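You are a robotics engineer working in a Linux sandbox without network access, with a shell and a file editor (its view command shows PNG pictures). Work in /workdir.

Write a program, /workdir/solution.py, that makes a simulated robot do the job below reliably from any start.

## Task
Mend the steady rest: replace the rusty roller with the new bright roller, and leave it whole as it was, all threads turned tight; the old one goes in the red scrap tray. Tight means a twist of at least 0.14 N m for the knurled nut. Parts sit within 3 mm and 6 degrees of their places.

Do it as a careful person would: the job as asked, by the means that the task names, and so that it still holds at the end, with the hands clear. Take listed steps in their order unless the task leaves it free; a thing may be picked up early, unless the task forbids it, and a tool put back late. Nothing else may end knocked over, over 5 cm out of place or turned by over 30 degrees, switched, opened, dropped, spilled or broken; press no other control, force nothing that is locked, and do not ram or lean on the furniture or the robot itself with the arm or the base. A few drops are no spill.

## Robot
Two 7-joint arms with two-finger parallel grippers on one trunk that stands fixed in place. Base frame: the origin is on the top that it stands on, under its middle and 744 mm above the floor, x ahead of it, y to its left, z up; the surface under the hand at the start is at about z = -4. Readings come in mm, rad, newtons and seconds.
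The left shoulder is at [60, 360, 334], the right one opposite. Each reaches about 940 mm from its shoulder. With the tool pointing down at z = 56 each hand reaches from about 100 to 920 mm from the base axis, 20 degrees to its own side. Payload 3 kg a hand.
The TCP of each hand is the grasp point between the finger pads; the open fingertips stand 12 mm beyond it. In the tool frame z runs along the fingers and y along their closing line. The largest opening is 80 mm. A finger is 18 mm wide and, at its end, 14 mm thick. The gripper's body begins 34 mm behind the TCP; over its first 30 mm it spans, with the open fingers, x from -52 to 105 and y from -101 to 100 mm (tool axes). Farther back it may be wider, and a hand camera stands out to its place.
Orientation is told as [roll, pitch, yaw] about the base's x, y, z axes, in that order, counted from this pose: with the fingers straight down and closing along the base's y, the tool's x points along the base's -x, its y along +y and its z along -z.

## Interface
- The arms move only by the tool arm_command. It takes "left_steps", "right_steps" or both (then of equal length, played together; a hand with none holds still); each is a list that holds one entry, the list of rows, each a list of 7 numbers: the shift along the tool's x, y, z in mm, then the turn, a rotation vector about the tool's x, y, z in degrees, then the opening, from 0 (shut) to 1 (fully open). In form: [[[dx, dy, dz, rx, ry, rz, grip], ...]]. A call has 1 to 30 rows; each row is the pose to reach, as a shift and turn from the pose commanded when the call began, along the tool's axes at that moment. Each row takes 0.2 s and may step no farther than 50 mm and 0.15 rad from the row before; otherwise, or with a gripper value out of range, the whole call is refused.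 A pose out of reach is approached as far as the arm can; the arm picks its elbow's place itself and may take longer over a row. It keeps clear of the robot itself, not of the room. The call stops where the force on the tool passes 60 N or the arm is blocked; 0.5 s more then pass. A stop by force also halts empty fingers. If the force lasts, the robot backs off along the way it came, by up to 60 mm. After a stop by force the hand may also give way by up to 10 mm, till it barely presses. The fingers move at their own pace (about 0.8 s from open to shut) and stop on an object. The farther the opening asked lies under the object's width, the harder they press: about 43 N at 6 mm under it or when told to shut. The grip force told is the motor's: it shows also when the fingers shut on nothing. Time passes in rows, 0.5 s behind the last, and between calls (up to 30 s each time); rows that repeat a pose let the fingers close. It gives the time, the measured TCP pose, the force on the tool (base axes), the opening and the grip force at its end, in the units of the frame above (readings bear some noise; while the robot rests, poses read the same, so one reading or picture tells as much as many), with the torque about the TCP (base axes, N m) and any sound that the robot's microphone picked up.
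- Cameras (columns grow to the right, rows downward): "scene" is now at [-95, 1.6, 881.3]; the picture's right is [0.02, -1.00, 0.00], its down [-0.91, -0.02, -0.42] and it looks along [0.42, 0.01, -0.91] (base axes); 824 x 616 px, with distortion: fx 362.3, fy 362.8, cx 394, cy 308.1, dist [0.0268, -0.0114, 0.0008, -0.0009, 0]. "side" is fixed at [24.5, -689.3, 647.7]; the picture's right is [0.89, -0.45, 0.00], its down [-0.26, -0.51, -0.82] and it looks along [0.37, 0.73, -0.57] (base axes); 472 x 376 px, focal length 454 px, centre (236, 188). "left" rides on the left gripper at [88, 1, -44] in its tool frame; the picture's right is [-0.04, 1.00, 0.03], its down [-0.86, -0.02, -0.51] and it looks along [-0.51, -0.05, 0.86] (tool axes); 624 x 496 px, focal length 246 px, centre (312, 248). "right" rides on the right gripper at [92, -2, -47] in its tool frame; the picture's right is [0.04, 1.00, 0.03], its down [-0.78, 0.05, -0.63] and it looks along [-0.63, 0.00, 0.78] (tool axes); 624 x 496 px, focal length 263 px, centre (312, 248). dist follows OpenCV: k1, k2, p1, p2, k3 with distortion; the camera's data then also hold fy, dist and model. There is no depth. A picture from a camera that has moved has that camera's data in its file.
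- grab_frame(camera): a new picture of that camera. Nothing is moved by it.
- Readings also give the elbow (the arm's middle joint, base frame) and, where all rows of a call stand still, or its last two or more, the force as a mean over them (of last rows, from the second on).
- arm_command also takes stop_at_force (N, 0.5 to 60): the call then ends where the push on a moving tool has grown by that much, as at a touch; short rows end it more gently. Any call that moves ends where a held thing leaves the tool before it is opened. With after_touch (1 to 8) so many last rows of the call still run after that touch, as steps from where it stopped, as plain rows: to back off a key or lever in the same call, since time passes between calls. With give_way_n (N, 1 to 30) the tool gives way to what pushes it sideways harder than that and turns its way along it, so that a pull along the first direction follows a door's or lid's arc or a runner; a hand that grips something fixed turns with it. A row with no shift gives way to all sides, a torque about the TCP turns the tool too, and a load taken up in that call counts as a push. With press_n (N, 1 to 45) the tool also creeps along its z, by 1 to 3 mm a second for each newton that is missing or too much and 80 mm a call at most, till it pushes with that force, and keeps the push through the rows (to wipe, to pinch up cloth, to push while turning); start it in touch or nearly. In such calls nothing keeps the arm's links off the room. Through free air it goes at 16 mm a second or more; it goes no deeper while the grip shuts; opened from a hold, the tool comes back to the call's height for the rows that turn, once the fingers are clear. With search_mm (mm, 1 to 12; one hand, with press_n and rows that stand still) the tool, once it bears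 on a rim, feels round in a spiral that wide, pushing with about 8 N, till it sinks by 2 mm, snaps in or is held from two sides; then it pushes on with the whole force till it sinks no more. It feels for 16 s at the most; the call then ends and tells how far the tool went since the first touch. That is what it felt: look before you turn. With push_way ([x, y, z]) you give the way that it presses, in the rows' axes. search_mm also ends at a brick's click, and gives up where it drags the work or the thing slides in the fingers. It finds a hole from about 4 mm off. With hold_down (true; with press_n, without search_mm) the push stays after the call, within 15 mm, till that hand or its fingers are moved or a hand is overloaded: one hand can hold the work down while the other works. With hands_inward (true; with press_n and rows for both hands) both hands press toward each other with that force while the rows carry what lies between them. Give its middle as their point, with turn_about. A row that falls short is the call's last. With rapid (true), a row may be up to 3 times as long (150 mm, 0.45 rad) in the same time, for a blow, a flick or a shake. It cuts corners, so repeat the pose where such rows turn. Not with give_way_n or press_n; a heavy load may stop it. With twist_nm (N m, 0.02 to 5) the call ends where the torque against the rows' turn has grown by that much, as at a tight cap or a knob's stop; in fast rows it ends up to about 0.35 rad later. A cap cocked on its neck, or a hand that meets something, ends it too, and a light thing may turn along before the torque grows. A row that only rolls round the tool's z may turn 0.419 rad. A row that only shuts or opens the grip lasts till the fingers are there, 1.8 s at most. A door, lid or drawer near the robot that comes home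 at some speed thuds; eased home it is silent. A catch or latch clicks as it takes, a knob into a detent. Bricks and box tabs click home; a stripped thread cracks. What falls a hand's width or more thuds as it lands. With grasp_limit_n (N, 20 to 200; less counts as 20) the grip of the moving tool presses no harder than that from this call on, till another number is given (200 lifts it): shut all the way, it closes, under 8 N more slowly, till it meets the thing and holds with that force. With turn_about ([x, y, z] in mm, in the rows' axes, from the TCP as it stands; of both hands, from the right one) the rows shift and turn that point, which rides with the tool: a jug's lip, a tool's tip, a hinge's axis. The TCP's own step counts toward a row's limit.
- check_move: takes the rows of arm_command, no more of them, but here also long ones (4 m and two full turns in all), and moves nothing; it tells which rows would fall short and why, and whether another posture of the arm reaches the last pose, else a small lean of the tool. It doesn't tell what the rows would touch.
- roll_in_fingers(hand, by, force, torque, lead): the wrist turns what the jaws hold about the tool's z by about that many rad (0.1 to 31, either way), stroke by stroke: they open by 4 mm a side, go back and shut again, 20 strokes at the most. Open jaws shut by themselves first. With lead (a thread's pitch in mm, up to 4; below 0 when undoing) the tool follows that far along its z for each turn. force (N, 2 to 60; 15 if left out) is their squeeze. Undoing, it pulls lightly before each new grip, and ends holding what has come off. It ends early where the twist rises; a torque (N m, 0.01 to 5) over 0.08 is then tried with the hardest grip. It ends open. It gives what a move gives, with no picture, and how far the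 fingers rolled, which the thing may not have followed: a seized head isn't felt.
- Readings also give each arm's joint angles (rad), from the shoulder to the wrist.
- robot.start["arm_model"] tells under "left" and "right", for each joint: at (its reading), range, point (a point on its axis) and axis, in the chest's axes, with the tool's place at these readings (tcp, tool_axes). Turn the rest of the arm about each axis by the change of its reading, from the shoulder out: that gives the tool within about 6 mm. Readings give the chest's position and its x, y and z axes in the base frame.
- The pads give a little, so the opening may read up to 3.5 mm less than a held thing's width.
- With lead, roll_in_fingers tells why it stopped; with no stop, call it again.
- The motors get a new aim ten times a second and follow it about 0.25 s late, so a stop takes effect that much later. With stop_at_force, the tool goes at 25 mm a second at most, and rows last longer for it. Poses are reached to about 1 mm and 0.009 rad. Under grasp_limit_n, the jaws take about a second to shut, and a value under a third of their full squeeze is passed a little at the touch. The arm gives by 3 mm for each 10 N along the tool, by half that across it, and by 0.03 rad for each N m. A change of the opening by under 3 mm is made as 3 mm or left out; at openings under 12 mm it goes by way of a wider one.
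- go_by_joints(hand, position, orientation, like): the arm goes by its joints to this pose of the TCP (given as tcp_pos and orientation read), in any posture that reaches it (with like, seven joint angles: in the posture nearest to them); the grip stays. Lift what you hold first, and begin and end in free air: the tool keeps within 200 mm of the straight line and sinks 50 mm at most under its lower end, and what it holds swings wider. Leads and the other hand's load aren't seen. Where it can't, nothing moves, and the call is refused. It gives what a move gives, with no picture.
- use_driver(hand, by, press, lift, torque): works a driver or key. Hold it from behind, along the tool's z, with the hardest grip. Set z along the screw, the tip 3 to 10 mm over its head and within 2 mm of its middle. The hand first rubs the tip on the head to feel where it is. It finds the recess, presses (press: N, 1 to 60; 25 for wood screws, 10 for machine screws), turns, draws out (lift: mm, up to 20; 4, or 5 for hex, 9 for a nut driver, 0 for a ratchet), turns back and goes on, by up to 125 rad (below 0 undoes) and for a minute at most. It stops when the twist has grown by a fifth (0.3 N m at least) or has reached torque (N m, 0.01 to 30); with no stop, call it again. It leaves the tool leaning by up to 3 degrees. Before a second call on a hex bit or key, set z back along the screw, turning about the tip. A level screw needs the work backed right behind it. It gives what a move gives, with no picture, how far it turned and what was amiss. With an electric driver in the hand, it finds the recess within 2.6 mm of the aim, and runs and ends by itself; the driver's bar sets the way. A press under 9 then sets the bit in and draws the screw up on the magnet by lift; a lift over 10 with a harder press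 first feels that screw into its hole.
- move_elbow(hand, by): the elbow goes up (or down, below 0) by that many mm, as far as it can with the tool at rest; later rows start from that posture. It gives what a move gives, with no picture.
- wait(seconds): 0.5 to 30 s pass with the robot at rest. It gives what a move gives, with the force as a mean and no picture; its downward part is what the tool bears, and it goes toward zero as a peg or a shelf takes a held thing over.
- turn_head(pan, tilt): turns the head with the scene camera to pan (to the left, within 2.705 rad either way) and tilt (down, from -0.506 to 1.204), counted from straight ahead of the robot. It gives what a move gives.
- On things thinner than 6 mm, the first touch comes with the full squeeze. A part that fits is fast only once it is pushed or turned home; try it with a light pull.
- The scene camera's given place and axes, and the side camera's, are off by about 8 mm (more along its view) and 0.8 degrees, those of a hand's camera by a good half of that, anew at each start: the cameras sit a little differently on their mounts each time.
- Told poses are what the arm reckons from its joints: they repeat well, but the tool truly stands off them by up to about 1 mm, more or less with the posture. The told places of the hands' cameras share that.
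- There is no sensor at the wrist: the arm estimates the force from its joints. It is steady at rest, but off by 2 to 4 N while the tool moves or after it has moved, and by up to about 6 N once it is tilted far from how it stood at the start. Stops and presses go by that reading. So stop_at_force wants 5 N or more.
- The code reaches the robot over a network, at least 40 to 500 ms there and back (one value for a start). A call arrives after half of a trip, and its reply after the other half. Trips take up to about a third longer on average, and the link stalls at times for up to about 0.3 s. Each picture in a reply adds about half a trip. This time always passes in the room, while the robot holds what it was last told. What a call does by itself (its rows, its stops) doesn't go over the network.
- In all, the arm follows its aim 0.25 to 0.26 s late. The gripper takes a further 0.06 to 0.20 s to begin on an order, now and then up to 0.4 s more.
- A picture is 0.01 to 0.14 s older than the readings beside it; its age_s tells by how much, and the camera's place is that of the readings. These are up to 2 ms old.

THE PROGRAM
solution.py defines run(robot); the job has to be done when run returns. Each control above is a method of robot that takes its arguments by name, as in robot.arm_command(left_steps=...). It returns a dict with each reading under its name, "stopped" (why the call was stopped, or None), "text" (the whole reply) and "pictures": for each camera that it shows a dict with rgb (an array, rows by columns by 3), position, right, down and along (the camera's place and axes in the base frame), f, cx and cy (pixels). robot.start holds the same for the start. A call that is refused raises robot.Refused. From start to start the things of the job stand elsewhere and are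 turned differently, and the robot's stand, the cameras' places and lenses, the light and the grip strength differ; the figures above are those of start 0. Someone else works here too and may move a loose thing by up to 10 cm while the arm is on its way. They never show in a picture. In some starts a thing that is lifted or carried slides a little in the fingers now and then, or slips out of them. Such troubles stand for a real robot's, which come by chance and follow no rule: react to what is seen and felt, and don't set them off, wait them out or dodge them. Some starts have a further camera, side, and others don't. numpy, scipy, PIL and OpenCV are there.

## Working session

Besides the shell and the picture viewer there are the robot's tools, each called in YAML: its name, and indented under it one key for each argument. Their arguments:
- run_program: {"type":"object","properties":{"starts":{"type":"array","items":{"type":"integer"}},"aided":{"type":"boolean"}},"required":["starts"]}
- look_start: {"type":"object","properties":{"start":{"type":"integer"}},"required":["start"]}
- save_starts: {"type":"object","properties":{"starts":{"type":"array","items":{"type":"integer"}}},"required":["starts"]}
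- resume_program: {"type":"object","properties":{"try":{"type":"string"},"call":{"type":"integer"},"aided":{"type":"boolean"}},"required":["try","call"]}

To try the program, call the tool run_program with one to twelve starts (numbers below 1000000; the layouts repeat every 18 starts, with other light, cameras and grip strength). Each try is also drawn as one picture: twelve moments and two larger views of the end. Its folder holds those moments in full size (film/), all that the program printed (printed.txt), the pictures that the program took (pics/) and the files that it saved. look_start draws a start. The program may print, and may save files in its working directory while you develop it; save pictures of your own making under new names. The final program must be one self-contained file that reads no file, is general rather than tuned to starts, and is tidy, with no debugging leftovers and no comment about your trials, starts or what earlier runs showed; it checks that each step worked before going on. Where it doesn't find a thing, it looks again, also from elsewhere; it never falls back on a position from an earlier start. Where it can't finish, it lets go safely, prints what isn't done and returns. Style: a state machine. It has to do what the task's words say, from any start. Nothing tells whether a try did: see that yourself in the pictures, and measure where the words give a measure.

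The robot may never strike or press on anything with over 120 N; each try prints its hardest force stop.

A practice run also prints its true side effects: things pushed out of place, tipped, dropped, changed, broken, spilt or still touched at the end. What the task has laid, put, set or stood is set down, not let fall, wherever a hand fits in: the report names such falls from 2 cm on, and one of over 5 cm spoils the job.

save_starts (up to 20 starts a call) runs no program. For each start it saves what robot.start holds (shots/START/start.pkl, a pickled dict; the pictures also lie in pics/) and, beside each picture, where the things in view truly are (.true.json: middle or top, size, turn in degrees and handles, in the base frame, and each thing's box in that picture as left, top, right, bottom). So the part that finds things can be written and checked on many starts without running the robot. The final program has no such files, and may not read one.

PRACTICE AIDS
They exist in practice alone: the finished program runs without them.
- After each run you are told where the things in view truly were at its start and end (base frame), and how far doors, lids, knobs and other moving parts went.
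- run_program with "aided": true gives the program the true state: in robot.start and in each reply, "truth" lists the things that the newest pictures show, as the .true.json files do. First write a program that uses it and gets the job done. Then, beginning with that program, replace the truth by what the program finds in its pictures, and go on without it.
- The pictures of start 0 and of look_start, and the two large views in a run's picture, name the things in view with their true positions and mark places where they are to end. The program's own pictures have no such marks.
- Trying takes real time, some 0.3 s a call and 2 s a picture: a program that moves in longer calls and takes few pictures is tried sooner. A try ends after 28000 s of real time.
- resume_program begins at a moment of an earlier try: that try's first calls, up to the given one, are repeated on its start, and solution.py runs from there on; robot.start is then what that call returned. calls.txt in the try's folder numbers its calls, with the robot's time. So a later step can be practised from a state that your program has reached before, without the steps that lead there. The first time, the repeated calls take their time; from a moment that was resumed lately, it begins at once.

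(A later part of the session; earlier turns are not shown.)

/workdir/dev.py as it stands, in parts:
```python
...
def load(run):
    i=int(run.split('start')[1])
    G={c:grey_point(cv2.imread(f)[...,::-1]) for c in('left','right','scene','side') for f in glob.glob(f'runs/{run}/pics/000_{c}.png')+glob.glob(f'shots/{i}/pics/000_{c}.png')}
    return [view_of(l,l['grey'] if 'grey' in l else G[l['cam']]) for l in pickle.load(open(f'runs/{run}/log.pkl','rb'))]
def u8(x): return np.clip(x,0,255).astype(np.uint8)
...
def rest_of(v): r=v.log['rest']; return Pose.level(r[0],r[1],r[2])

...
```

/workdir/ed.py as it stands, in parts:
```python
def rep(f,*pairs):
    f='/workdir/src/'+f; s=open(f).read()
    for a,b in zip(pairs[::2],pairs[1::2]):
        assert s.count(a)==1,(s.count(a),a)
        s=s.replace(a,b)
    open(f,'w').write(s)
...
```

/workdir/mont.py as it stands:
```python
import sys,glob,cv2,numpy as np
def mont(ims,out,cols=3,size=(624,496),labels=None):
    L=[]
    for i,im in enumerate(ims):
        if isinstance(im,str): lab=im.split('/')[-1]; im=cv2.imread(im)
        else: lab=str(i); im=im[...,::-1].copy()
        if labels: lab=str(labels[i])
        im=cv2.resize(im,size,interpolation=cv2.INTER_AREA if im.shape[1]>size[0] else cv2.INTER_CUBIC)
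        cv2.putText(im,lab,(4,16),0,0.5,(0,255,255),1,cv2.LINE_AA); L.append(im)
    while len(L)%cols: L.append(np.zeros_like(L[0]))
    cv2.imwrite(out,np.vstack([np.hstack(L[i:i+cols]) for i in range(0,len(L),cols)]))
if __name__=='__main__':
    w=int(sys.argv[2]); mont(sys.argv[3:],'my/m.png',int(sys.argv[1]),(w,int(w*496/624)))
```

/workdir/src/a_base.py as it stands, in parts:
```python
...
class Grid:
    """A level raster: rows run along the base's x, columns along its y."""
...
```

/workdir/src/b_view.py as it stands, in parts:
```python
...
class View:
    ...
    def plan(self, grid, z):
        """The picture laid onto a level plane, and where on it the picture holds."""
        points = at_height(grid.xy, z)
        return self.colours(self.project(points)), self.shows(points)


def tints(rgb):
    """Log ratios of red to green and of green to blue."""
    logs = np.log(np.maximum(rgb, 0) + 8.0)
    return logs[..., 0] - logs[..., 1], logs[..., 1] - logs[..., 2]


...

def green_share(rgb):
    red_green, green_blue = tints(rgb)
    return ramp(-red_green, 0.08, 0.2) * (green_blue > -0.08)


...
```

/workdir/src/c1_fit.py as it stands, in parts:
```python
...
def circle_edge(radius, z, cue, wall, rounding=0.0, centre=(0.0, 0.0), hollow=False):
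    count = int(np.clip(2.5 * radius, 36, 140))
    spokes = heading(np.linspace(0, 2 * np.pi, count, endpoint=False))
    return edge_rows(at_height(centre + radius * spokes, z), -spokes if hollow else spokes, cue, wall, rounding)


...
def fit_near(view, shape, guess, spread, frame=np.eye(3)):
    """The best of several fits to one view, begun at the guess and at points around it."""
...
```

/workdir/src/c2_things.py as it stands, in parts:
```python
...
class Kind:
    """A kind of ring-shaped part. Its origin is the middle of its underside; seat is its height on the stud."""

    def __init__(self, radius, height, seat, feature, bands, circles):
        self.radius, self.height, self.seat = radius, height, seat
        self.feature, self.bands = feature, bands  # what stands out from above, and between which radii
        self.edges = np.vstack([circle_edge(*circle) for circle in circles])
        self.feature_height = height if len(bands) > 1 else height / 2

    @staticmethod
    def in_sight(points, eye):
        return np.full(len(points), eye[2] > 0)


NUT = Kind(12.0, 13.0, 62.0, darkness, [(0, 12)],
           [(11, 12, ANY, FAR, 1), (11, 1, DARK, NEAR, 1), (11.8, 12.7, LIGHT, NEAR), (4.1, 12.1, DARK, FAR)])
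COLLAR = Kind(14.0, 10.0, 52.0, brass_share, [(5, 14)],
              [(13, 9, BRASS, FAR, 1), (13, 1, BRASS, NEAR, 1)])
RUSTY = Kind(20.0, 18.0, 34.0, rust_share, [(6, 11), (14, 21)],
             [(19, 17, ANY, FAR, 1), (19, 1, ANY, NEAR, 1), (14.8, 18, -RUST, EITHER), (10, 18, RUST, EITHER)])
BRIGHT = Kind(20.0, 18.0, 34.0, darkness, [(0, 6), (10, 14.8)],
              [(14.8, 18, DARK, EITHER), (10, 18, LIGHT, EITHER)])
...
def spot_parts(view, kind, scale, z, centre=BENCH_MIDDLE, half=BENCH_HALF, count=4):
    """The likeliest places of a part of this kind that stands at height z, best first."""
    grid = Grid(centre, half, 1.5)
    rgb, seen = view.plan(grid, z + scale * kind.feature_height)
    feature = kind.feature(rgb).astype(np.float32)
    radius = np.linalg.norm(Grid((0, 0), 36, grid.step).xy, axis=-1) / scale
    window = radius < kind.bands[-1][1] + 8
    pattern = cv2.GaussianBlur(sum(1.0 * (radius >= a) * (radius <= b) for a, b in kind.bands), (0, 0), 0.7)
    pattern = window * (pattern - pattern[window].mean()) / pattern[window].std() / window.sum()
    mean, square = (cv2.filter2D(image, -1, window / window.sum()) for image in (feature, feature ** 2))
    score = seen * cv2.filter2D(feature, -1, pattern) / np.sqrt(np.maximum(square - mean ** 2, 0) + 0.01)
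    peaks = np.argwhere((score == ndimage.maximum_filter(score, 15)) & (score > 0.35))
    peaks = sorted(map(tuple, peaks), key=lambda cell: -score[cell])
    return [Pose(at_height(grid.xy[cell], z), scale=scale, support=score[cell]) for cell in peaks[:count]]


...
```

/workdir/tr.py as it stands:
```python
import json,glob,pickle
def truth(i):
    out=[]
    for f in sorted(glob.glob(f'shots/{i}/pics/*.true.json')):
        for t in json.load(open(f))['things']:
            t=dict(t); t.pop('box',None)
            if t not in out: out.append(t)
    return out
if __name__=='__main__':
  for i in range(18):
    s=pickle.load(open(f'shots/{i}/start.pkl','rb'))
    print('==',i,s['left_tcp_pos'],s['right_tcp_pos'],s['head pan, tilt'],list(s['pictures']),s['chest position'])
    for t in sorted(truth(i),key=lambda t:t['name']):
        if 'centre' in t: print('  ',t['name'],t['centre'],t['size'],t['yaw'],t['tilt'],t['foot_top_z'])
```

```bash
cd /workdir && cat src/z_dev.py build.sh tt.sh ed.py dev.py && cat solution.py | tail -60 && ls runs | tail -20
```

```text
# ---- dev logging
import pickle, traceback, sys, time as _time
_LOG=[]; _F=[None]
def _w(*a):
    _F[0].write(' '.join(str(np.round(x,2).tolist()) if isinstance(x,(np.ndarray,float)) else str(x) for x in a)+'\n'); _F[0].flush()
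def _ps(p): return 'None' if p is None else f'{np.round(p.origin,1).tolist()} sup{p.support:.2f} tilt{np.degrees(p.tilt):.1f}'
_call=Link.call
def _logged(self,control,**kw):
    self.n=getattr(self,'n',0)+1
    o=_call(self,control,**kw); job=_F[1]
    if control=='grab_frame':
        c=kw['camera']; p=dict(o['pictures'][c]); p['png']=cv2.imencode('.png',p.pop('rgb'))[1]
        b=job.bench
        _LOG.append(dict(tag=sys._getframe(3).f_code.co_name,cam=c,pic=p,st={k:v for k,v in self.readings.items() if k not in('pictures','truth','text')},truth=o.get('truth'),mount=job.mounts.get(c),grey=job.greys[c],
            rest=None if b.rest is None else (b.rest.origin,b.rest.yaw,b.rest.scale),part=job.part and job.part.name,tray=b.tray,leaflet=b.leaflet))
        _w(f'  #{self.n} pic',len(_LOG)-1,c)
    elif control=='check_move':
        if 'would fall short' in o['text']: _w(f'  #{self.n} check short',list(kw)[0])
    elif control!='turn_head':
        h=kw.get('hand') or ('left' if 'left_steps' in kw else 'right' if 'right_steps' in kw else job.arm.name)
        ex=[l[:150] for l in o['text'].split('\n') if not l.startswith(('left','right','chest','head','time_s'))]
        _w(f'  #{self.n}',sys._getframe(2).f_code.co_name,h[0],'t%.0f'%o['time_s'],o[h+'_tcp_pos'],o[h+'_orientation'],'F',o[h+'_force'],'Tz',o[h+'_wrist_torque'][2],'op',o[h+'_opening'],{k:round(v,2) for k,v in kw.items() if isinstance(v,(int,float))},ex or '')
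    return o
Link.call=_logged
def _trace(name,fmt):
    f=getattr(Job,name)
    def g(self,*a,**k):
        if fmt is None: _w('==',name.upper(),self.part and self.part.name,'real %.0f'%(_time.time()-_F[2]))
        try: r=f(self,*a,**k)
        except Trouble as e:
            if fmt is None: _w('!! ',type(e).__name__,e)
            raise
        if fmt: _w('   >',name,fmt(self,r))
        return r
    setattr(Job,name,g)
for _s in State:
    if _s.name not in('DONE','CHOOSE'): _trace(_s.name.lower(),None)
_trace('calibrate_hand',lambda j,r:f'{_ps(j.bench.rest)} s{j.bench.scale:.3f} mount{np.round(j.mounts[j.arm.name],3).tolist()} rust{np.round(rust_on_studs(r,j.bench.rest),2)}')
_trace('track_rest',lambda j,r:f'{_ps(j.bench.rest)} yaw{np.degrees(j.bench.rest.yaw):.1f} stud{np.round(j.bench.on_stud(0).origin,1).tolist()}')
_trace('see_loose',lambda j,r:_ps(r)); _trace('see_on_stud',lambda j,r:_ps(r)); _trace('see_hold',lambda j,r:_ps(j.hold))
_trace('reach_nut',lambda j,r:f'{r:.2f}'); _trace('bears_twist',lambda j,r:r); _trace('lower',lambda j,r:f'{r:.1f}')
def run(robot):
    _F[0]=open('trace.txt','w'); job=Job(robot); _F.append(job); _F.append(_time.time())
    try: job.run()
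    except Exception: print(traceback.format_exc()[-900:])
    finally: pickle.dump(_LOG,open('log.pkl','wb'))
#!/bin/bash
cd /workdir; cat src/0_doc.txt src/[a-e]*.py > ${OUT:-solution.py}
[ "$1" = dev ] && cat src/z_dev.py >> ${OUT:-solution.py}
python3 -m py_compile ${OUT:-solution.py} && wc -l ${OUT:-solution.py}
#!/bin/bash
grep "==\|  >\|!!\|stopped\|sound" /workdir/runs/$1/trace.txt | sed "s/'stops so far: [0-9]*, the hardest at [0-9]* N',* *//; s/the force on the tool changed by as much as was asked.*/TOUCH/; s/; the commanded pose.*//" | cut -c1-${2:-220}
def rep(f,*pairs):
    f='/workdir/src/'+f; s=open(f).read()
    for a,b in zip(pairs[::2],pairs[1::2]):
        assert s.count(a)==1,(s.count(a),a)
        s=s.replace(a,b)
    open(f,'w').write(s)
def fn(f,name,new):
    """replace def/method `name` with new text ('' deletes)"""
    import re
    f='/workdir/src/'+f; s=open(f).read()
    m=re.search(r'^( *)def '+name+r'\(',s,re.M); ind=len(m.group(1))
    e=re.compile(r'^ {0,%d}\S'%ind,re.M).search(s,s.index('\n',m.start())+1)
    end=e.start() if e else len(s); old=s[m.start():end]; tail=old[len(old.rstrip('\n')):]
    open(f,'w').write(s[:m.start()]+(new.strip('\n')+tail if new else '')+s[end:])
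import pickle,glob,numpy as np,cv2,time
from mont import mont
for f in sorted(glob.glob('src/[a-d]*.py')): exec(compile(open(f).read(),f,'exec'))
from tr import truth
def th(T,n): return [t for t in T if t['name']==n and 'centre' in t]
def start(i): return pickle.load(open(f'shots/{i}/start.pkl','rb'))
def alltruth(i):
    import os
    T=[]
    for k in map(int,os.listdir('shots')):
        if k%18==i%18:
            for t in truth(k):
                if 'centre' in t and not any(u['name']==t['name'] and distance(u['centre'],t['centre'])<5 for u in T): T.append(t)
    return T
def true_rest(i):
    T=alltruth(i); st=th(T,'steady rest')[0]
    c=np.mean([t['centre'] for t in th(T,'thrust collar')],0)
    return np.array([c[0],c[1],st['foot_top_z'][0],np.radians(st['yaw']+90),st['size'][1]/251.])
def view_of(l,grey,mount=None):
    c=l['cam']; st=l['st']; tool=None
    if c in HANDS: tool=(np.array(st[c+'_tcp_pos']),Rotation.from_euler('xyz',st[c+'_orientation']).as_matrix()@FINGERS_DOWN,st[c+'_opening'])
    if 'png' in l['pic']: l['pic']['rgb']=cv2.imdecode(l['pic']['png'],1)
    v=View(l['pic'],grey,tool,l.get('mount')); v.log=l; v.cam=c; v.truth=l.get('truth'); v.tag=l['tag']; return v
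def load(run):
    i=int(run.split('start')[1])
    G={c:grey_point(cv2.imread(f)[...,::-1]) for c in('left','right','scene','side') for f in glob.glob(f'runs/{run}/pics/000_{c}.png')+glob.glob(f'shots/{i}/pics/000_{c}.png')}
    return [view_of(l,l['grey'] if 'grey' in l else G[l['cam']]) for l in pickle.load(open(f'runs/{run}/log.pkl','rb'))]
def u8(x): return np.clip(x,0,255).astype(np.uint8)
def overlay(v,kind,pose,size=70,zoom=3,extra=()):
    c=v.project(pose.place([[0,0,kind.height/2]]))[0]
    M=np.array([[zoom,0,-(c[0]-size)*zoom+zoom/2-.5],[0,zoom,-(c[1]-size)*zoom+zoom/2-.5]])
    im=cv2.warpAffine(u8(255*(v.rgb/255)**0.7),M,(2*size*zoom,2*size*zoom),flags=cv2.INTER_CUBIC)
    for ps,col in [(pose,(255,0,0))]+[(e,(0,120,255)) for e in extra]:
        for r,z in[(kind.radius,0),(kind.radius,kind.height),(6,kind.height)]:
            for p in v.project(ps.place(at_height(r*heading(np.linspace(0,6.283,30)),z))):
                q=M@[*p,1]; cv2.circle(im,(int(round(q[0])),int(round(q[1]))),1,col,-1)
    return im
def draw_matches(v,shape,pose,reach=3,zoom=2):
    im=cv2.resize(u8(255*(v.rgb/255)**0.7),None,fx=zoom,fy=zoom,interpolation=cv2.INTER_CUBIC)
    e=shape.edges; pts=pose.place(e[:,:3]); rays=v.position-pts; facing=np.sum((e[:,3:6]@pose.axes.T)*rays,1)/np.linalg.norm(rays,axis=1)
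    used=((e[:,9]==0)|(e[:,9]*facing>.04))&v.shows(pts)&shape.in_sight(e[:,:3],(v.position-pose.origin)@pose.axes/pose.scale)
    for p in v.project(pts[used]): cv2.circle(im,tuple(np.round((p+.5)*zoom-.5).astype(int).tolist()),1,(255,0,0),-1)
    m=Matches(v,shape,pose,reach)
    if len(m.points):
        er=m.errors(pose)
        for p,x,n in zip(v.project(pose.place(m.points)),er,m.normals):
            if abs(x)>=1.3: cv2.line(im,tuple(np.round((p+.5)*zoom-.5).astype(int).tolist()),tuple(np.round((p-x*n+.5)*zoom-.5).astype(int).tolist()),(255,255,0))
            cv2.circle(im,tuple(np.round((p+.5)*zoom-.5).astype(int).tolist()),1,(0,255,0) if abs(x)<1.3 else (255,255,0),-1)
    return im
def rest_of(v): r=v.log['rest']; return Pose.level(r[0],r[1],r[2])

def crop(v,kind,p,zoom=5,w=500,h=500):
    im=draw_matches(v,kind,p,zoom=zoom); im=cv2.copyMakeBorder(im,h,h,w,w,0); x,y=(v.project(p.place([0,0,kind.height/2]))*zoom).astype(int); return im[y+h//2:y+h//2+h,x+w//2:x+w//2+w]
        short = self.lower(aim - 3 * UP, axes, force=6.0) - 3
        for _ in range(3):
            if short < 1.0:
                break
            arm.send([np.zeros(6)] * 15, press_n=12, search_mm=3)
            short = arm.position[2] - aim[2]
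        if short > 1.0:
            self.lift(bench.scale * STUD_TOP + 30)
            raise Trouble(f"the {part.name} does not go down the stud")
        if part is bench.nut:
            arm.send([np.zeros(6)] * 8, press_n=6)
            arm.load, part.place = None, Place.STUD
            self.roll(31.0, TIGHT)
            return State.CHOOSE
        self.let_go(Place.LOST)
        return State.CHOOSE

    def tighten(self):
        """Runs the next nut down until it is on its seat and bears the full twist."""
        stud = self.loose_nuts[0]
        for _ in range(8):
            proud = self.reach_nut(stud)
            if proud < 1.5 and (self.bears_twist() or self.bears_twist()):
                self.loose_nuts.remove(stud)
                self.lift(self.bench.scale * STUD_TOP + 30)
                return State.CHOOSE
            self.roll(31.0, TIGHT)
        raise Trouble("a nut does not turn tight")

    def finish(self):
        """Lets go, takes the hands clear and tells what is not done."""
        steps = [self.lay_aside] if self.arm.load else []
        for step in steps + [lambda arm=arm: self.park(arm) for arm in self.arms]:
            try:
                step()
            except (Trouble, self.link.robot.Refused) as trouble:
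                print(f"FINISH: {trouble}")
                self.arm.load = None
        open_points = [f"the {part.name} is {part.place.value}" for part in self.bench.parts if part.place is not part.goal]
        if self.loose_nuts:
            open_points.append(f"{len(self.loose_nuts)} of the nuts are not known to be tight")
        print("Not done: " + "; ".join(open_points) if open_points else "The steady rest is mended.")
        return State.DONE


def run(robot):
    Job(robot).run()

def run(robot):
    j=Job(robot); j.survey(); T=np.array([53,208,9.])
    for a,leans,tws in((j.arms[0],(0,-.15,-.3),(-40,-20,0,20,40)),(j.arms[1],(.33,.45,.57,.66),(-60,-40,-20,0,20,40))):
        sh=SHOULDER[a.name]; b=bearing(T[:2]-sh)
        o=j.link.call('go_by_joints',hand=a.name,position=[380,300*SIDE[a.name],330],orientation=[0,0,0],like=[-.2*SIDE[a.name],-.6,0,2.5,0,1.2,0]); print(o['time_s'],a.position,a.read('joint angles'))
        for lean in leans:
            row=''
            for tw in tws:
                yaw=b-SIDE[a.name]*np.radians(tw); ax=tool_axes(yaw,lean)
                row+=' '+'x.'[a.can_follow(a.route(j.bench,T+60*UP,yaw,lean),[(T,ax),(T+80*UP,ax)])]+'R_'[int(j.bench.has_room(T+10*UP+hand_outline(52)@ax.T,2.))]
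            print(a.name,lean,row)
        j.park(a)
012_start11
012_start14
012_start17
012_start2
012_start6
013_start0
013_start1
013_start2
014_start2
015_start0
015_start15
015_start2
015_start3
015_start4
015_start5
015_start6
015_start7
015_start8
015_start9
016_start15
```

View /workdir/start0/pics/000_scene.png

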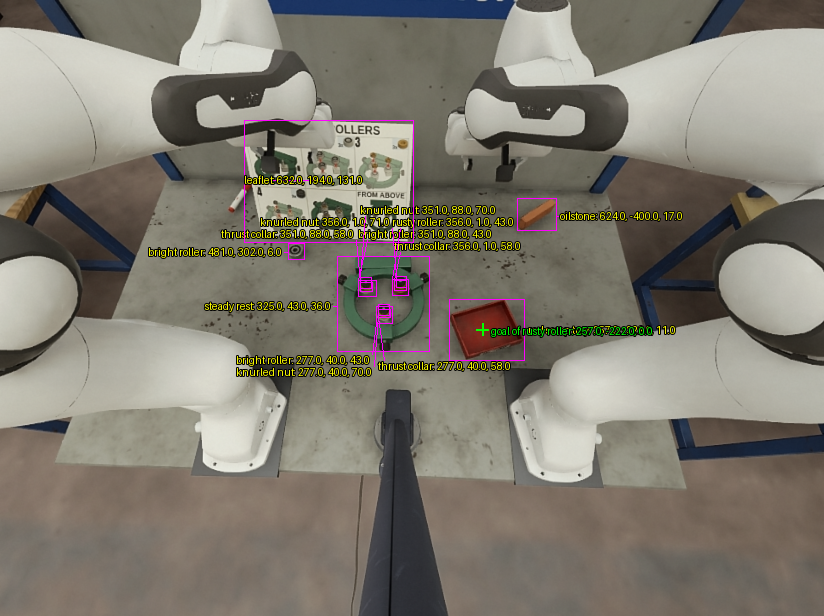

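```bash
cd /workdir && cat runs/016_start15/printed.txt; ./tt.sh 015_start8 200 | grep -n "PICK_UP new" | head; grep -n "84 N\|84\.[0-9] N" runs/015_start8/trace.txt | head -3 | cut -c1-400
```

```text
24.1 [ 379.7 -299.9  330. ] [ 0.012 -0.728  0.162  2.73   0.113  1.131  0.084]
right 0  x_ x_ x_ x_ x_
right -0.15  x_ x_ x_ x_ x_
right -0.3  x_ ._ ._ ._ ._
39.4 [379.9 299.4 330. ] [ 2.000e-03 -7.240e-01  1.710e-01  2.726e+00  1.260e-01  1.136e+00
  7.700e-02]
left 0.33  x_ x_ x_ x_ x_ x_
left 0.45  x_ x_ x_ x_ x_ x_
left 0.57  x_ x_ x_ x_ x_ x_
left 0.66  x_ ._ ._ ._ x_ x_
43:== PICK_UP new roller real 651
45:== PICK_UP new roller real 661
53:== PICK_UP new roller real 728
980:  #752 bears_twist r t2152 [378.3, -86.0, 74.8] [0.006, -0.003, -0.718] F [-2.5, 0.1, 7.0] Tz 0.1 op 21.8 {'twist_nm': 0.3} ['stops so far: 2, the hardest at 84 N', 'stopped in row 8 (right hand): the force on the tool passed its limit at 84 N (the readings are from after the stop); the commanded pose is now the me']
981:  #753 jaws r t2154 [378.3, -86.0, 74.8] [0.002, -0.003, -0.717] F [-1.2, -0.1, -1.9] Tz 0.06 op 37.0 {'grasp_limit_n': 200} ['stops so far: 2, the hardest at 84 N']
983:  #754 line r t2157 [377.3, -87.1, 71.7] [0.0, 0.004, 0.283] F [-1.5, 0.1, -0.5] Tz 0.19 op 37.0 {} ['stops so far: 2, the hardest at 84 N']
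```

```bash
cd /workdir && grep -n "passed its limit" runs/015_start*/trace.txt | cut -c1-330; sed -n 965,985p runs/015_start8/trace.txt | cut -c1-200; ./tt.sh 015_start8 200 | sed -n 40,100p
```

```text
runs/015_start8/trace.txt:665:  #521 bears_twist r t1534 [378.8, -86.8, 72.8] [0.003, -0.007, -0.494] F [-2.7, -2.5, 3.3] Tz 0.02 op 21.8 {'twist_nm': 0.3} ['stops so far: 1, the hardest at 60 N', 'stopped in row 11 (right hand): the force on the tool passed its limit at 60 N (the readings are from after the stop); the commanded
runs/015_start8/trace.txt:980:  #752 bears_twist r t2152 [378.3, -86.0, 74.8] [0.006, -0.003, -0.718] F [-2.5, 0.1, 7.0] Tz 0.1 op 21.8 {'twist_nm': 0.3} ['stops so far: 2, the hardest at 84 N', 'stopped in row 8 (right hand): the force on the tool passed its limit at 84 N (the readings are from after the stop); the commanded po
runs/015_start8/trace.txt:1077:  #823 bears_twist r t2340 [378.3, -86.0, 73.0] [-0.002, 0.0, 0.024] F [-1.6, -0.2, 0.3] Tz 0.17 op 21.8 {'twist_nm': 0.3} ['stops so far: 3, the hardest at 84 N', 'stopped in row 3 (right hand): the force on the tool passed its limit at 60 N (the readings are from after the stop); the commanded po
  #743 bears_twist r t2127 [378.4, -87.2, 72.0] [0.0, 0.0, -0.367] F [-2.1, 0.0, -0.1] Tz 0.11 op 21.7 {'twist_nm': 0.3} ['stops so far: 1, the hardest at 60 N', 'stopped in row 3 (right hand): the to
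  #744 jaws r t2128 [378.4, -87.2, 71.9] [0.0, 0.0, -0.365] F [-1.1, -0.5, -0.3] Tz 0.14 op 36.7 {'grasp_limit_n': 200} ['stops so far: 1, the hardest at 60 N']
   > bears_twist False
  #745 tighten r t2142 [378.3, -87.7, 72.1] [-0.002, 0.002, -0.595] F [-1.1, -0.3, -0.8] Tz -0.03 op 35.2 {'by': 31.0, 'force': 30, 'torque': 0.22, 'lead': 1.19} ['stops so far: 1, the hardest at 60 N
!!  Trouble a nut does not turn tight
== TIGHTEN nut real 3709
  #746 jaws r t2143 [378.3, -87.7, 72.1] [-0.002, 0.002, -0.595] F [-1.2, -0.1, -0.7] Tz -0.03 op 35.2 {'grasp_limit_n': 200} ['stops so far: 1, the hardest at 60 N']
  #747 pic 70 right
   > see_on_stud [378.1, -86.7, 57.2] sup0.77 tilt0.0
  #748 line r t2145 [378.1, -86.6, 71.9] [-0.002, 0.002, -0.595] F [-1.0, -0.1, -0.6] Tz 0.07 op 35.2 {} ['stops so far: 1, the hardest at 60 N']
  #749 line r t2146 [378.2, -86.9, 71.0] [-0.002, 0.002, -0.595] F [-0.8, 0.1, -1.1] Tz 0.09 op 35.2 {'stop_at_force': 8.0} ['stops so far: 1, the hardest at 60 N']
   > lower 0.0
   > reach_nut -1.21
  #750 jaws r t2148 [377.7, -87.1, 70.8] [0.004, -0.005, -0.595] F [-1.1, -0.3, -0.8] Tz -0.03 op 25.8 {'grasp_limit_n': 20} ['stops so far: 1, the hardest at 60 N']
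  #751 jaws r t2150 [377.6, -86.8, 70.8] [0.002, -0.005, -0.595] F [-1.5, -0.5, -0.8] Tz -0.03 op 25.3 {'grasp_limit_n': 200} ['stops so far: 1, the hardest at 60 N']
  #752 bears_twist r t2152 [378.3, -86.0, 74.8] [0.006, -0.003, -0.718] F [-2.5, 0.1, 7.0] Tz 0.1 op 21.8 {'twist_nm': 0.3} ['stops so far: 2, the hardest at 84 N', 'stopped in row 8 (right hand): the
  #753 jaws r t2154 [378.3, -86.0, 74.8] [0.002, -0.003, -0.717] F [-1.2, -0.1, -1.9] Tz 0.06 op 37.0 {'grasp_limit_n': 200} ['stops so far: 2, the hardest at 84 N']
   > bears_twist False
  #754 line r t2157 [377.3, -87.1, 71.7] [0.0, 0.004, 0.283] F [-1.5, 0.1, -0.5] Tz 0.19 op 37.0 {} ['stops so far: 2, the hardest at 84 N']
  #755 jaws r t2160 [377.4, -85.7, 71.8] [0.002, 0.002, 0.281] F [-1.9, 2.8, 2.4] Tz -0.07 op 22.4 {'grasp_limit_n': 20} ['stops so far: 2, the hardest at 84 N']
  #756 jaws r t2161 [377.5, -85.7, 71.9] [-0.002, 0.004, 0.281] F [-1.9, 3.3, 2.3] Tz 0.0 op 21.8 {'grasp_limit_n': 200} ['stops so far: 2, the hardest at 84 N']
   > lower 4.4
== SEARCH rusty roller real 647
   > see_loose [297.0, -331.5, 3.2] sup0.97 tilt0.0
== PICK_UP new roller real 651
!!  Trouble the right hand did not get to [243. 254.  77.]
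== PICK_UP new roller real 661
   > see_loose [242.9, 254.2, -0.8] sup1.00 tilt0.0
   > lower 0.2
== FIT new roller real 705
== LAY_ASIDE new roller real 705
   > see_hold [-2.2, 1.0, 15.4] sup1.00 tilt19.6
  #179 line r t521 [431.4, 123.1, 15.2] [0.005, 0.34, 0.141] F [-1.9, 0.6, 0.8] Tz 0.08 op 37.6 {'stop_at_force': 6.0} ["stopped in row 6 (right hand): TOUCH
   > lower 5.8
== PICK_UP new roller real 728
   > see_loose [428.0, 123.7, -0.8] sup1.00 tilt0.0
   > lower -0.7
== FIT new roller real 745
   > see_hold [0.3, 0.6, 15.9] sup1.00 tilt0.5
   > track_rest [342.0, -54.9, -0.8] sup0.90 tilt0.0 yaw8.3 stud[369.8, -90.1, -0.8]
  #205 line r t567 [371.1, -90.0, 48.1] [-0.003, 0.002, 0.719] F [-0.9, -0.5, 0.0] Tz 0.01 op 37.7 {'stop_at_force': 6.0} ["stopped in row 7 (right hand): TOUCH
   > lower 3.6
== SEARCH new roller real 769
   > track_rest [342.4, -54.7, -0.8] sup0.89 tilt0.0 yaw8.2 stud[370.2, -90.0, -0.8]
   > see_on_stud [370.3, -90.2, 31.6] sup0.86 tilt0.0
== PICK_UP collar real 776
   > see_loose [408.5, -308.3, -0.8] sup0.88 tilt0.0
   > lower 0.2
== FIT collar real 793
   > see_hold [-0.1, 0.3, 13.9] sup1.00 tilt0.7
   > track_rest [342.5, -54.9, -0.8] sup0.89 tilt0.0 yaw8.3 stud[370.4, -90.1, -0.8]
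  #233 line r t614 [370.7, -90.6, 62.7] [0.004, 0.004, 0.714] F [-1.2, -1.7, 0.3] Tz 0.12 op 25.7 {'stop_at_force': 6.0} ["stopped in row 7 (right hand): TOUCH
   > lower 3.0
== SEARCH collar real 812
   > track_rest [342.4, -54.5, -0.8] sup0.90 tilt0.0 yaw8.3 stud[370.2, -89.8, -0.8]
   > see_on_stud [370.2, -89.8, 49.0] sup0.86 tilt0.0
== PICK_UP nut real 815
   > see_loose [415.3, -228.2, -0.8] sup0.91 tilt0.0
   > lower -0.2
== FIT nut real 831
   > see_hold [-0.1, 0.8, 14.3] sup0.85 tilt2.8
   > track_rest [342.0, -54.8, -0.8] sup0.89 tilt0.0 yaw8.2 stud[369.8, -90.1, -0.8]
  #260 line r t657 [370.0, -91.0, 81.3] [0.0, 0.002, 0.72] F [-1.1, -0.1, 1.0] Tz 0.13 op 21.8 {'stop_at_force': 6.0} ["stopped in row 6 (right hand): TOUCH
   > lower 4.0
  #264 line r t710 [376.9, -87.7, 81.5] [0.002, -0.003, 0.717] F [-3.0, -0.2, -1.5] Tz 0.22 op 21.8 {'stop_at_force': 14.0} ["stopped in row 3 (right hand): TOUCH
!!  Trouble the nut does not go down the stud
== FIT nut real 1000
   > see_hold [-0.6, 0.8, 14.2] sup0.93 tilt2.7
   > track_rest [346.3, -53.2, -0.8] sup0.89 tilt0.0 yaw7.6 stud[373.7, -88.8, -0.8]
  #272 line r t720 [373.5, -89.8, 81.8] [0.002, -0.005, 0.717] F [-3.1, -1.2, 1.6] Tz 0.18 op 21.8 {'stop_at_force': 6.0} ["stopped in row 5 (right hand): TOUCH
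   > lower 4.5
  #276 line r t774 [377.4, -83.1, 81.6] [-0.002, -0.004, 0.71] F [-1.7, -2.0, 0.0] Tz -0.09 op 21.7 {'stop_at_force': 14.0} ["stopped in row 3 (right hand): TOUCH
!!  Trouble the nut does not go down the stud
== FIT nut real 1176
   > see_hold [-0.6, 0.2, 16.1] sup0.89 tilt1.8
   > track_rest [348.6, -47.7, -0.8] sup0.85 tilt0.0 yaw8.0 stud[376.2, -83.1, -0.8]
  #284 line r t784 [376.3, -83.2, 83.6] [-0.002, -0.002, 0.712] F [-0.1, -1.4, 0.7] Tz 0.07 op 21.8 {'stop_at_force': 6.0} ["stopped in row 6 (right hand): TOUCH
   > lower 4.5
  #288 line r t837 [380.9, -80.7, 83.7] [-0.003, 0.005, 0.707] F [-3.3, -0.1, 1.5] Tz 0.0 op 21.8 {'stop_at_force': 14.0} ["stopped in row 4 (right hand): TOUCH
!!  Trouble the nut does not go down the stud
== FIT nut real 1362
   > see_hold [-0.3, 0.7, 19.2] sup0.81 tilt4.4
```

```bash
cd /workdir
cat t11.py; nproc; time python3 t11.py 015_start0 015_start9 2>&1 | cut -c1-200 | head -70
```

```text
from dev import *
import sys
S=RestShape(); S.stack([(),STACK,STACK])
for run in sys.argv[1:]:
    V=load(run)
    for k,v in enumerate(V):
        if v.tag=='reach_nut':
            r0=rest_of(v); r=fit([v],S,r0,[3,3,0,0,0,.03],(12,6,4,2.5))[0]; c=STUD_CIRCLE*heading(SPOKES[0])
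            ps=[fit([v],NUT,Pose(r.place(at_height(c,h)),scale=r.scale),[.3,.3,3])[0] for h in np.arange(62,74,2.5)]
            print(run,k,'z%.0f'%v.tool[0][2],r.place(at_height(c,0.))[:2].round(1),'%.2f'%r.support,sorted({('%.2f'%p.support,round(float(p.origin[2]-r.place([0,0,62.])[2]),1)) for p in ps})[::-1][:3])
2
015_start0 7 z113 [355.    1.4] 0.87 [('0.94', 1.0), ('0.93', 1.1), ('0.29', 8.8)]
015_start0 8 z113 [355.1   1.4] 0.87 [('0.90', 1.0), ('0.88', 1.0), ('0.32', 8.8)]
015_start0 9 z78 [354.8   1.3] 0.84 [('0.74', 1.3), ('0.51', 1.8), ('0.32', 6.2)]
015_start0 10 z82 [354.8   1. ] 0.92 [('0.81', 5.2), ('0.32', -1.1), ('0.25', 10.2)]
015_start0 11 z86 [354.8   1.1] 0.87 [('0.84', 8.6), ('0.84', 8.5), ('0.42', -1.7)]
015_start0 42 z82 [355.7   1.1] 0.90 [('0.86', 5.3), ('0.84', 5.4), ('0.83', 5.3)]
015_start0 43 z78 [355.5   1. ] 0.85 [('0.74', 2.0), ('0.72', 2.0), ('0.55', 3.7)]
015_start0 44 z77 [355.4   1.4] 0.76 [('0.69', 0.2), ('0.58', 1.6), ('0.43', 6.7)]
015_start0 45 z77 [355.    1.3] 0.74 [('0.67', 0.3), ('0.41', 5.4), ('0.39', 2.1)]
015_start0 46 z77 [355.1   1.2] 0.73 [('0.80', 0.3), ('0.61', 1.1), ('0.39', 7.6)]
015_start0 47 z77 [354.9   1.4] 0.77 [('0.79', 0.3), ('0.49', 1.0), ('0.44', 10.9)]
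015_start0 48 z76 [355.3   1.4] 0.74 [('0.71', 0.3), ('0.48', 0.9), ('0.41', 10.0)]
015_start0 49 z76 [356.    1.6] 0.71 [('0.75', 0.1), ('0.57', 1.9), ('0.46', 5.1)]
015_start0 50 z77 [356.3   1.5] 0.70 [('0.85', -0.1), ('0.45', 1.8), ('0.43', 4.9)]
015_start0 51 z77 [355.8   1.2] 0.79 [('0.86', 0.1), ('0.49', 2.1), ('0.48', 5.2)]
015_start0 52 z77 [355.3   0.7] 0.85 [('0.85', 0.2), ('0.57', 1.0), ('0.46', 5.4)]
015_start0 53 z76 [355.2   0.9] 0.84 [('0.91', 0.4), ('0.91', 0.3), ('0.39', 5.2)]
015_start0 54 z76 [355.6   1. ] 0.82 [('0.90', 0.3), ('0.35', 5.2), ('0.26', 11.2)]
015_start0 55 z77 [355.5   1. ] 0.83 [('0.87', 0.5), ('0.39', 5.7), ('0.35', 5.4)]
015_start0 56 z77 [355.4   0.8] 0.93 [('0.80', 0.5), ('0.36', 8.2), ('0.33', 5.4)]
015_start0 57 z77 [355.4   1.1] 0.91 [('0.71', 0.4), ('0.43', 5.3), ('0.30', 6.3)]
015_start0 58 z77 [355.4   0.8] 0.86 [('0.72', 0.5), ('0.71', 0.5), ('0.33', 5.5)]
015_start0 59 z77 [355.5   0.8] 0.83 [('0.90', 0.3), ('0.88', 0.4), ('0.36', 5.9)]
015_start0 60 z77 [355.4   0.8] 0.78 [('0.87', 0.5), ('0.43', 5.6), ('0.42', 5.5)]
015_start0 61 z76 [355.3   1. ] 0.86 [('0.90', 0.4), ('0.88', 0.4), ('0.39', 5.7)]
015_start0 62 z76 [355.6   1. ] 0.92 [('0.84', 0.4), ('0.38', 5.3), ('0.30', 7.8)]
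015_start0 63 z76 [355.4   0.9] 0.89 [('0.75', 0.4), ('0.36', 5.2), ('0.23', 11.9)]
015_start0 64 z77 [355.1   0.8] 0.89 [('0.70', 0.4), ('0.52', 1.8), ('0.32', 5.3)]
015_start0 65 z77 [355.5   1. ] 0.85 [('0.88', 0.3), ('0.43', 5.4), ('0.31', 10.3)]
015_start0 66 z77 [355.6   1.1] 0.85 [('0.87', 0.3), ('0.86', 0.3), ('0.38', 5.3)]
015_start0 67 z77 [355.5   1.2] 0.89 [('0.85', 0.3), ('0.84', 0.4), ('0.38', 5.4)]
015_start0 68 z77 [355.7   1.1] 0.96 [('0.75', 0.4), ('0.35', 8.4), ('0.29', 5.3)]
015_start0 69 z76 [355.4   0.6] 0.82 [('0.72', 0.7), ('0.41', 5.7), ('0.36', 5.6)]
015_start0 70 z77 [355.3   0.8] 0.84 [('0.70', 0.5), ('0.68', 0.5), ('0.32', 5.5)]
015_start0 71 z75 [355.4   0.6] 0.79 [('0.90', 0.4), ('0.70', 1.0), ('0.39', 5.3)]
015_start0 72 z76 [355.5   0.9] 0.85 [('0.93', 0.3), ('0.41', 5.3), ('0.33', 10.1)]
015_start0 73 z77 [355.5   1. ] 0.80 [('0.88', 0.5), ('0.87', 0.5), ('0.46', 5.9)]
015_start0 74 z77 [355.4   1. ] 0.85 [('0.84', 0.5), ('0.38', 5.6), ('0.36', 5.5)]
015_start0 75 z76 [355.2   0.9] 0.92 [('0.81', 0.5), ('0.80', 0.5), ('0.32', 5.3)]
015_start0 76 z77 [355.4   0.9] 0.87 [('0.72', 0.5), ('0.41', 5.5), ('0.29', 10.1)]
015_start0 77 z76 [355.5   0.8] 0.82 [('0.72', 0.5), ('0.71', 0.5), ('0.33', 5.4)]
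015_start0 78 z77 [355.    0.7] 0.76 [('0.93', 0.5), ('0.87', 0.6), ('0.39', 5.4)]
015_start0 79 z77 [355.3   0.9] 0.82 [('0.93', 0.5), ('0.91', 0.5), ('0.41', 5.6)]
015_start0 80 z77 [355.4   0.8] 0.80 [('0.88', 0.6), ('0.87', 0.7), ('0.30', 5.6)]
015_start0 81 z77 [355.3   0.8] 0.90 [('0.87', 0.5), ('0.87', 0.4), ('0.43', 5.6)]
015_start0 82 z77 [355.3   0.8] 0.93 [('0.74', 0.4), ('0.72', 0.4), ('0.39', 5.3)]
015_start0 83 z76 [355.4   1.2] 0.82 [('0.91', 0.4), ('0.88', 0.4), ('0.38', 5.2)]
015_start0 84 z76 [355.6   1. ] 0.82 [('0.86', 0.5), ('0.35', 5.4), ('0.25', 6.8)]
015_start0 85 z77 [355.3   1. ] 0.91 [('0.83', 0.4), ('0.81', 0.4), ('0.39', 5.3)]
015_start0 86 z77 [355.4   0.9] 0.88 [('0.78', 0.6), ('0.76', 0.6), ('0.26', 11.6)]
015_start0 87 z77 [355.4   1.2] 0.90 [('0.68', 0.3), ('0.36', 5.2), ('0.29', 9.8)]
015_start0 88 z77 [355.4   1. ] 0.88 [('0.68', 0.7), ('0.68', 0.6), ('0.32', 5.6)]
015_start0 89 z77 [355.4   0.9] 0.83 [('0.93', 0.4), ('0.38', 5.3), ('0.23', 8.0)]
015_start0 90 z77 [355.5   1. ] 0.80 [('0.88', 0.4), ('0.87', 0.5), ('0.45', 5.9)]
015_start0 91 z77 [355.6   0.8] 0.89 [('0.90', 0.5), ('0.42', 5.3), ('0.29', 10.8)]
015_start0 92 z77 [355.4   0.9] 0.90 [('0.76', 0.6), ('0.32', 5.9), ('0.31', 5.5)]
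015_start0 93 z77 [355.5   1.1] 0.92 [('0.71', 0.4), ('0.71', 0.3), ('0.36', 5.3)]
015_start0 94 z76 [355.2   1.4] 0.97 [('0.67', 0.5), ('0.55', 1.6), ('0.45', 7.9)]
015_start0 95 z78 [355.3   1.2] 0.89 [('0.54', 0.6), ('0.52', 1.6), ('0.41', 8.7)]
015_start0 96 z78 [355.4   1.1] 0.88 [('0.49', 1.6), ('0.45', 10.1), ('0.42', 0.8)]
015_start0 97 z78 [355.3   1.2] 0.86 [('0.55', 1.7), ('0.45', 0.9), ('0.41', 5.9)]
015_start0 98 z78 [355.3   1.2] 0.81 [('0.64', 1.1), ('0.61', 1.6), ('0.41', 11.1)]
015_start0 99 z78 [355.3   1.2] 0.78 [('0.70', 0.3), ('0.52', 1.9), ('0.48', 7.7)]
015_start0 100 z77 [354.7   1.4] 0.73 [('0.63', 0.2), ('0.43', 5.2), ('0.40', 1.8)]
015_start0 101 z77 [355.1   1.4] 0.74 [('0.71', 0.2), ('0.48', 7.5), ('0.46', 0.8)]
015_start0 102 z77 [354.9   1.1] 0.78 [('0.74', 0.2), ('0.54', 0.8), ('0.35', 7.4)]
015_start0 103 z77 [354.9   1.1] 0.76 [('0.77', 0.3), ('0.44', 11.6), ('0.44', 0.9)]
015_start0 104 z77 [355.6   1.3] 0.78 [('0.75', 0.4), ('0.55', 2.0), ('0.47', 5.6)]
015_start0 105 z77 [355.8   1.4] 0.68 [('0.78', 0.0), ('0.43', 5.2), ('0.38', 1.0)]
015_start0 106 z77 [356.3   1.5] 0.70 [('0.91', 0.1), ('0.52', 1.9), ('0.48', 5.0)]
real	0m10.138s
user	0m9.381s
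sys	0m0.791s
```

```bash
cd /workdir && cat > t13.py <<'E'
from dev import *
import sys,re
ims=[]
for run in sorted(glob.glob('runs/015_*')):
    run=run[5:]; V=load(run)
    for k,v in enumerate(V):
        if v.log['part']=='rusty roller' and v.tag=='look_down_on' and v.tool[2]>44:
            r=rest_of(v); tr=v.log['tray']
            g=Grid(tr[0],70,.5); im,seen=v.plan(g,r.origin[2]+22); ims.append(u8(255*(im/255)**.7)); break
cv2.imwrite('my/m.png',np.vstack([np.hstack((ims+[ims[0]*0]*10)[i:i+5]) for i in (0,5)])[...,::-1])
E
python3 t13.py
```

```text
(no output)
```

View /workdir/my/m.png

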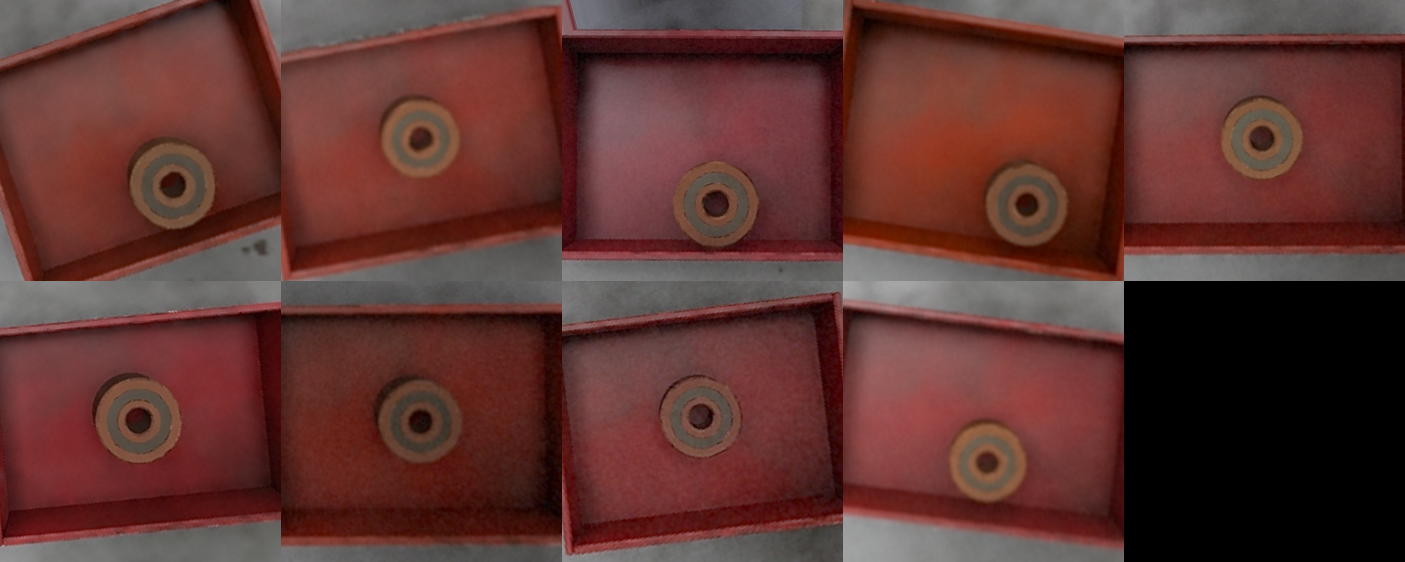

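```bash
cd /workdir && cp -r src src_bak1 && cat > p1.py <<'E'
from ed import rep,fn
rep('b_view.py','''def green_share(rgb):''','''def redness(rgb):
    return tints(rgb)[0]


def green_share(rgb):''')
rep('c2_things.py',
'''    """A kind of ring-shaped part. Its origin is the middle of its underside; seat is its height on the stud."""

    def __init__(self, radius, height, seat, feature, bands, circles):
        self.radius, self.height, self.seat = radius, height, seat
        self.feature, self.bands = feature, bands  # what stands out from above, and between which radii
        self.edges = np.vstack([circle_edge(*circle) for circle in circles])
        self.feature_height = height if len(bands) > 1 else height / 2
''','''    """A kind of ring-shaped part. Its origin is the middle of its underside; seat is its height on the stud.

    look tells what stands out from above, at which height, and the radii at which that begins and ends in turn.
    """

    def __init__(self, radius, height, seat, look, circles):
        self.radius, self.height, self.seat = radius, height, seat
        self.feature, self.feature_height, self.rings = look
        self.edges = np.vstack([circle_edge(*circle) for circle in circles])
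''',
'darkness, [(0, 12)],','(darkness, 6.5, [0, 12, 20]),',
'brass_share, [(5, 14)],','(brass_share, 5.0, [0, 0, 5, 14, 22]),',
'rust_share, [(6, 11), (14, 21)],','(redness, 18.0, [6, 10, 14.8, 20]),',
'darkness, [(0, 6), (10, 14.8)],','(darkness, 18.0, [0, 6, 10, 14.8, 23]),',
'''    window = radius < kind.bands[-1][1] + 8
    pattern = cv2.GaussianBlur(sum(1.0 * (radius >= a) * (radius <= b) for a, b in kind.bands), (0, 0), 0.7)
''','''    window = (radius >= kind.rings[0]) & (radius < kind.rings[-1])
    pattern = cv2.GaussianBlur(np.searchsorted(kind.rings, radius, "right") % 2.0, (0, 0), 0.7)
''')
E
python3 p1.py; cat > t14.py <<'E'
from dev import *
K={'rusty roller':RUSTY,'new roller':BRIGHT,'collar':COLLAR,'nut':NUT}
for run in sorted(glob.glob('runs/01[35]_*')):
    run=run[5:]; V=load(run); n=0
    for k,v in enumerate(V):
        if v.log['part']=='rusty roller' and (v.cam=='scene' or v.tag=='look_down_on' and v.tool[2]>44) and n<4:
            n+=1; r=rest_of(v); tr=v.log['tray']; out=[]
            for g in spot_parts(v,RUSTY,r.scale,r.origin[2],tr[0],260,3):
                g.origin[2]+=4; p=fit_near(v,RUSTY,g,[4,4]); out.append((g.origin[:2].round().tolist(),round(float(g.support),2),round(float(p.support),2)))
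            print(run,k,v.cam,tr[0].round(),out)
E
python3 t14.py
```

```text
015_start0 20 right [ 258. -222.] [([282.0, -206.0], 0.67, 1.0)]
015_start0 21 scene [ 258. -222.] []
015_start0 22 right [ 258. -222.] []
015_start0 23 right [ 258. -222.] [([282.0, -204.0], 0.72, 1.0)]
015_start15 19 right [ 301. -198.] [([302.0, -198.0], 0.72, 0.98)]
015_start2 20 right [ 219. -315.] [([250.0, -308.0], 0.71, 0.96)]
015_start3 19 right [ 240. -250.] [([273.0, -228.0], 0.73, 0.97)]
015_start3 20 scene [ 240. -250.] [([264.0, -226.0], 0.36, 0.58)]
015_start3 21 right [ 240. -250.] [([273.0, -228.0], 0.71, 0.98)]
015_start3 22 scene [ 240. -250.] []
015_start4 20 right [ 268. -286.] [([268.0, -288.0], 0.75, 0.99)]
015_start5 21 right [ 288. -188.] [([288.0, -188.0], 0.75, 0.99)]
015_start6 20 right [ 256. -185.] [([258.0, -185.0], 0.72, 0.98)]
015_start7 20 right [ 248. -250.] [([246.0, -250.0], 0.72, 0.96)]
015_start8 20 right [ 276. -334.] [([298.0, -331.0], 0.7, 0.97)]
```

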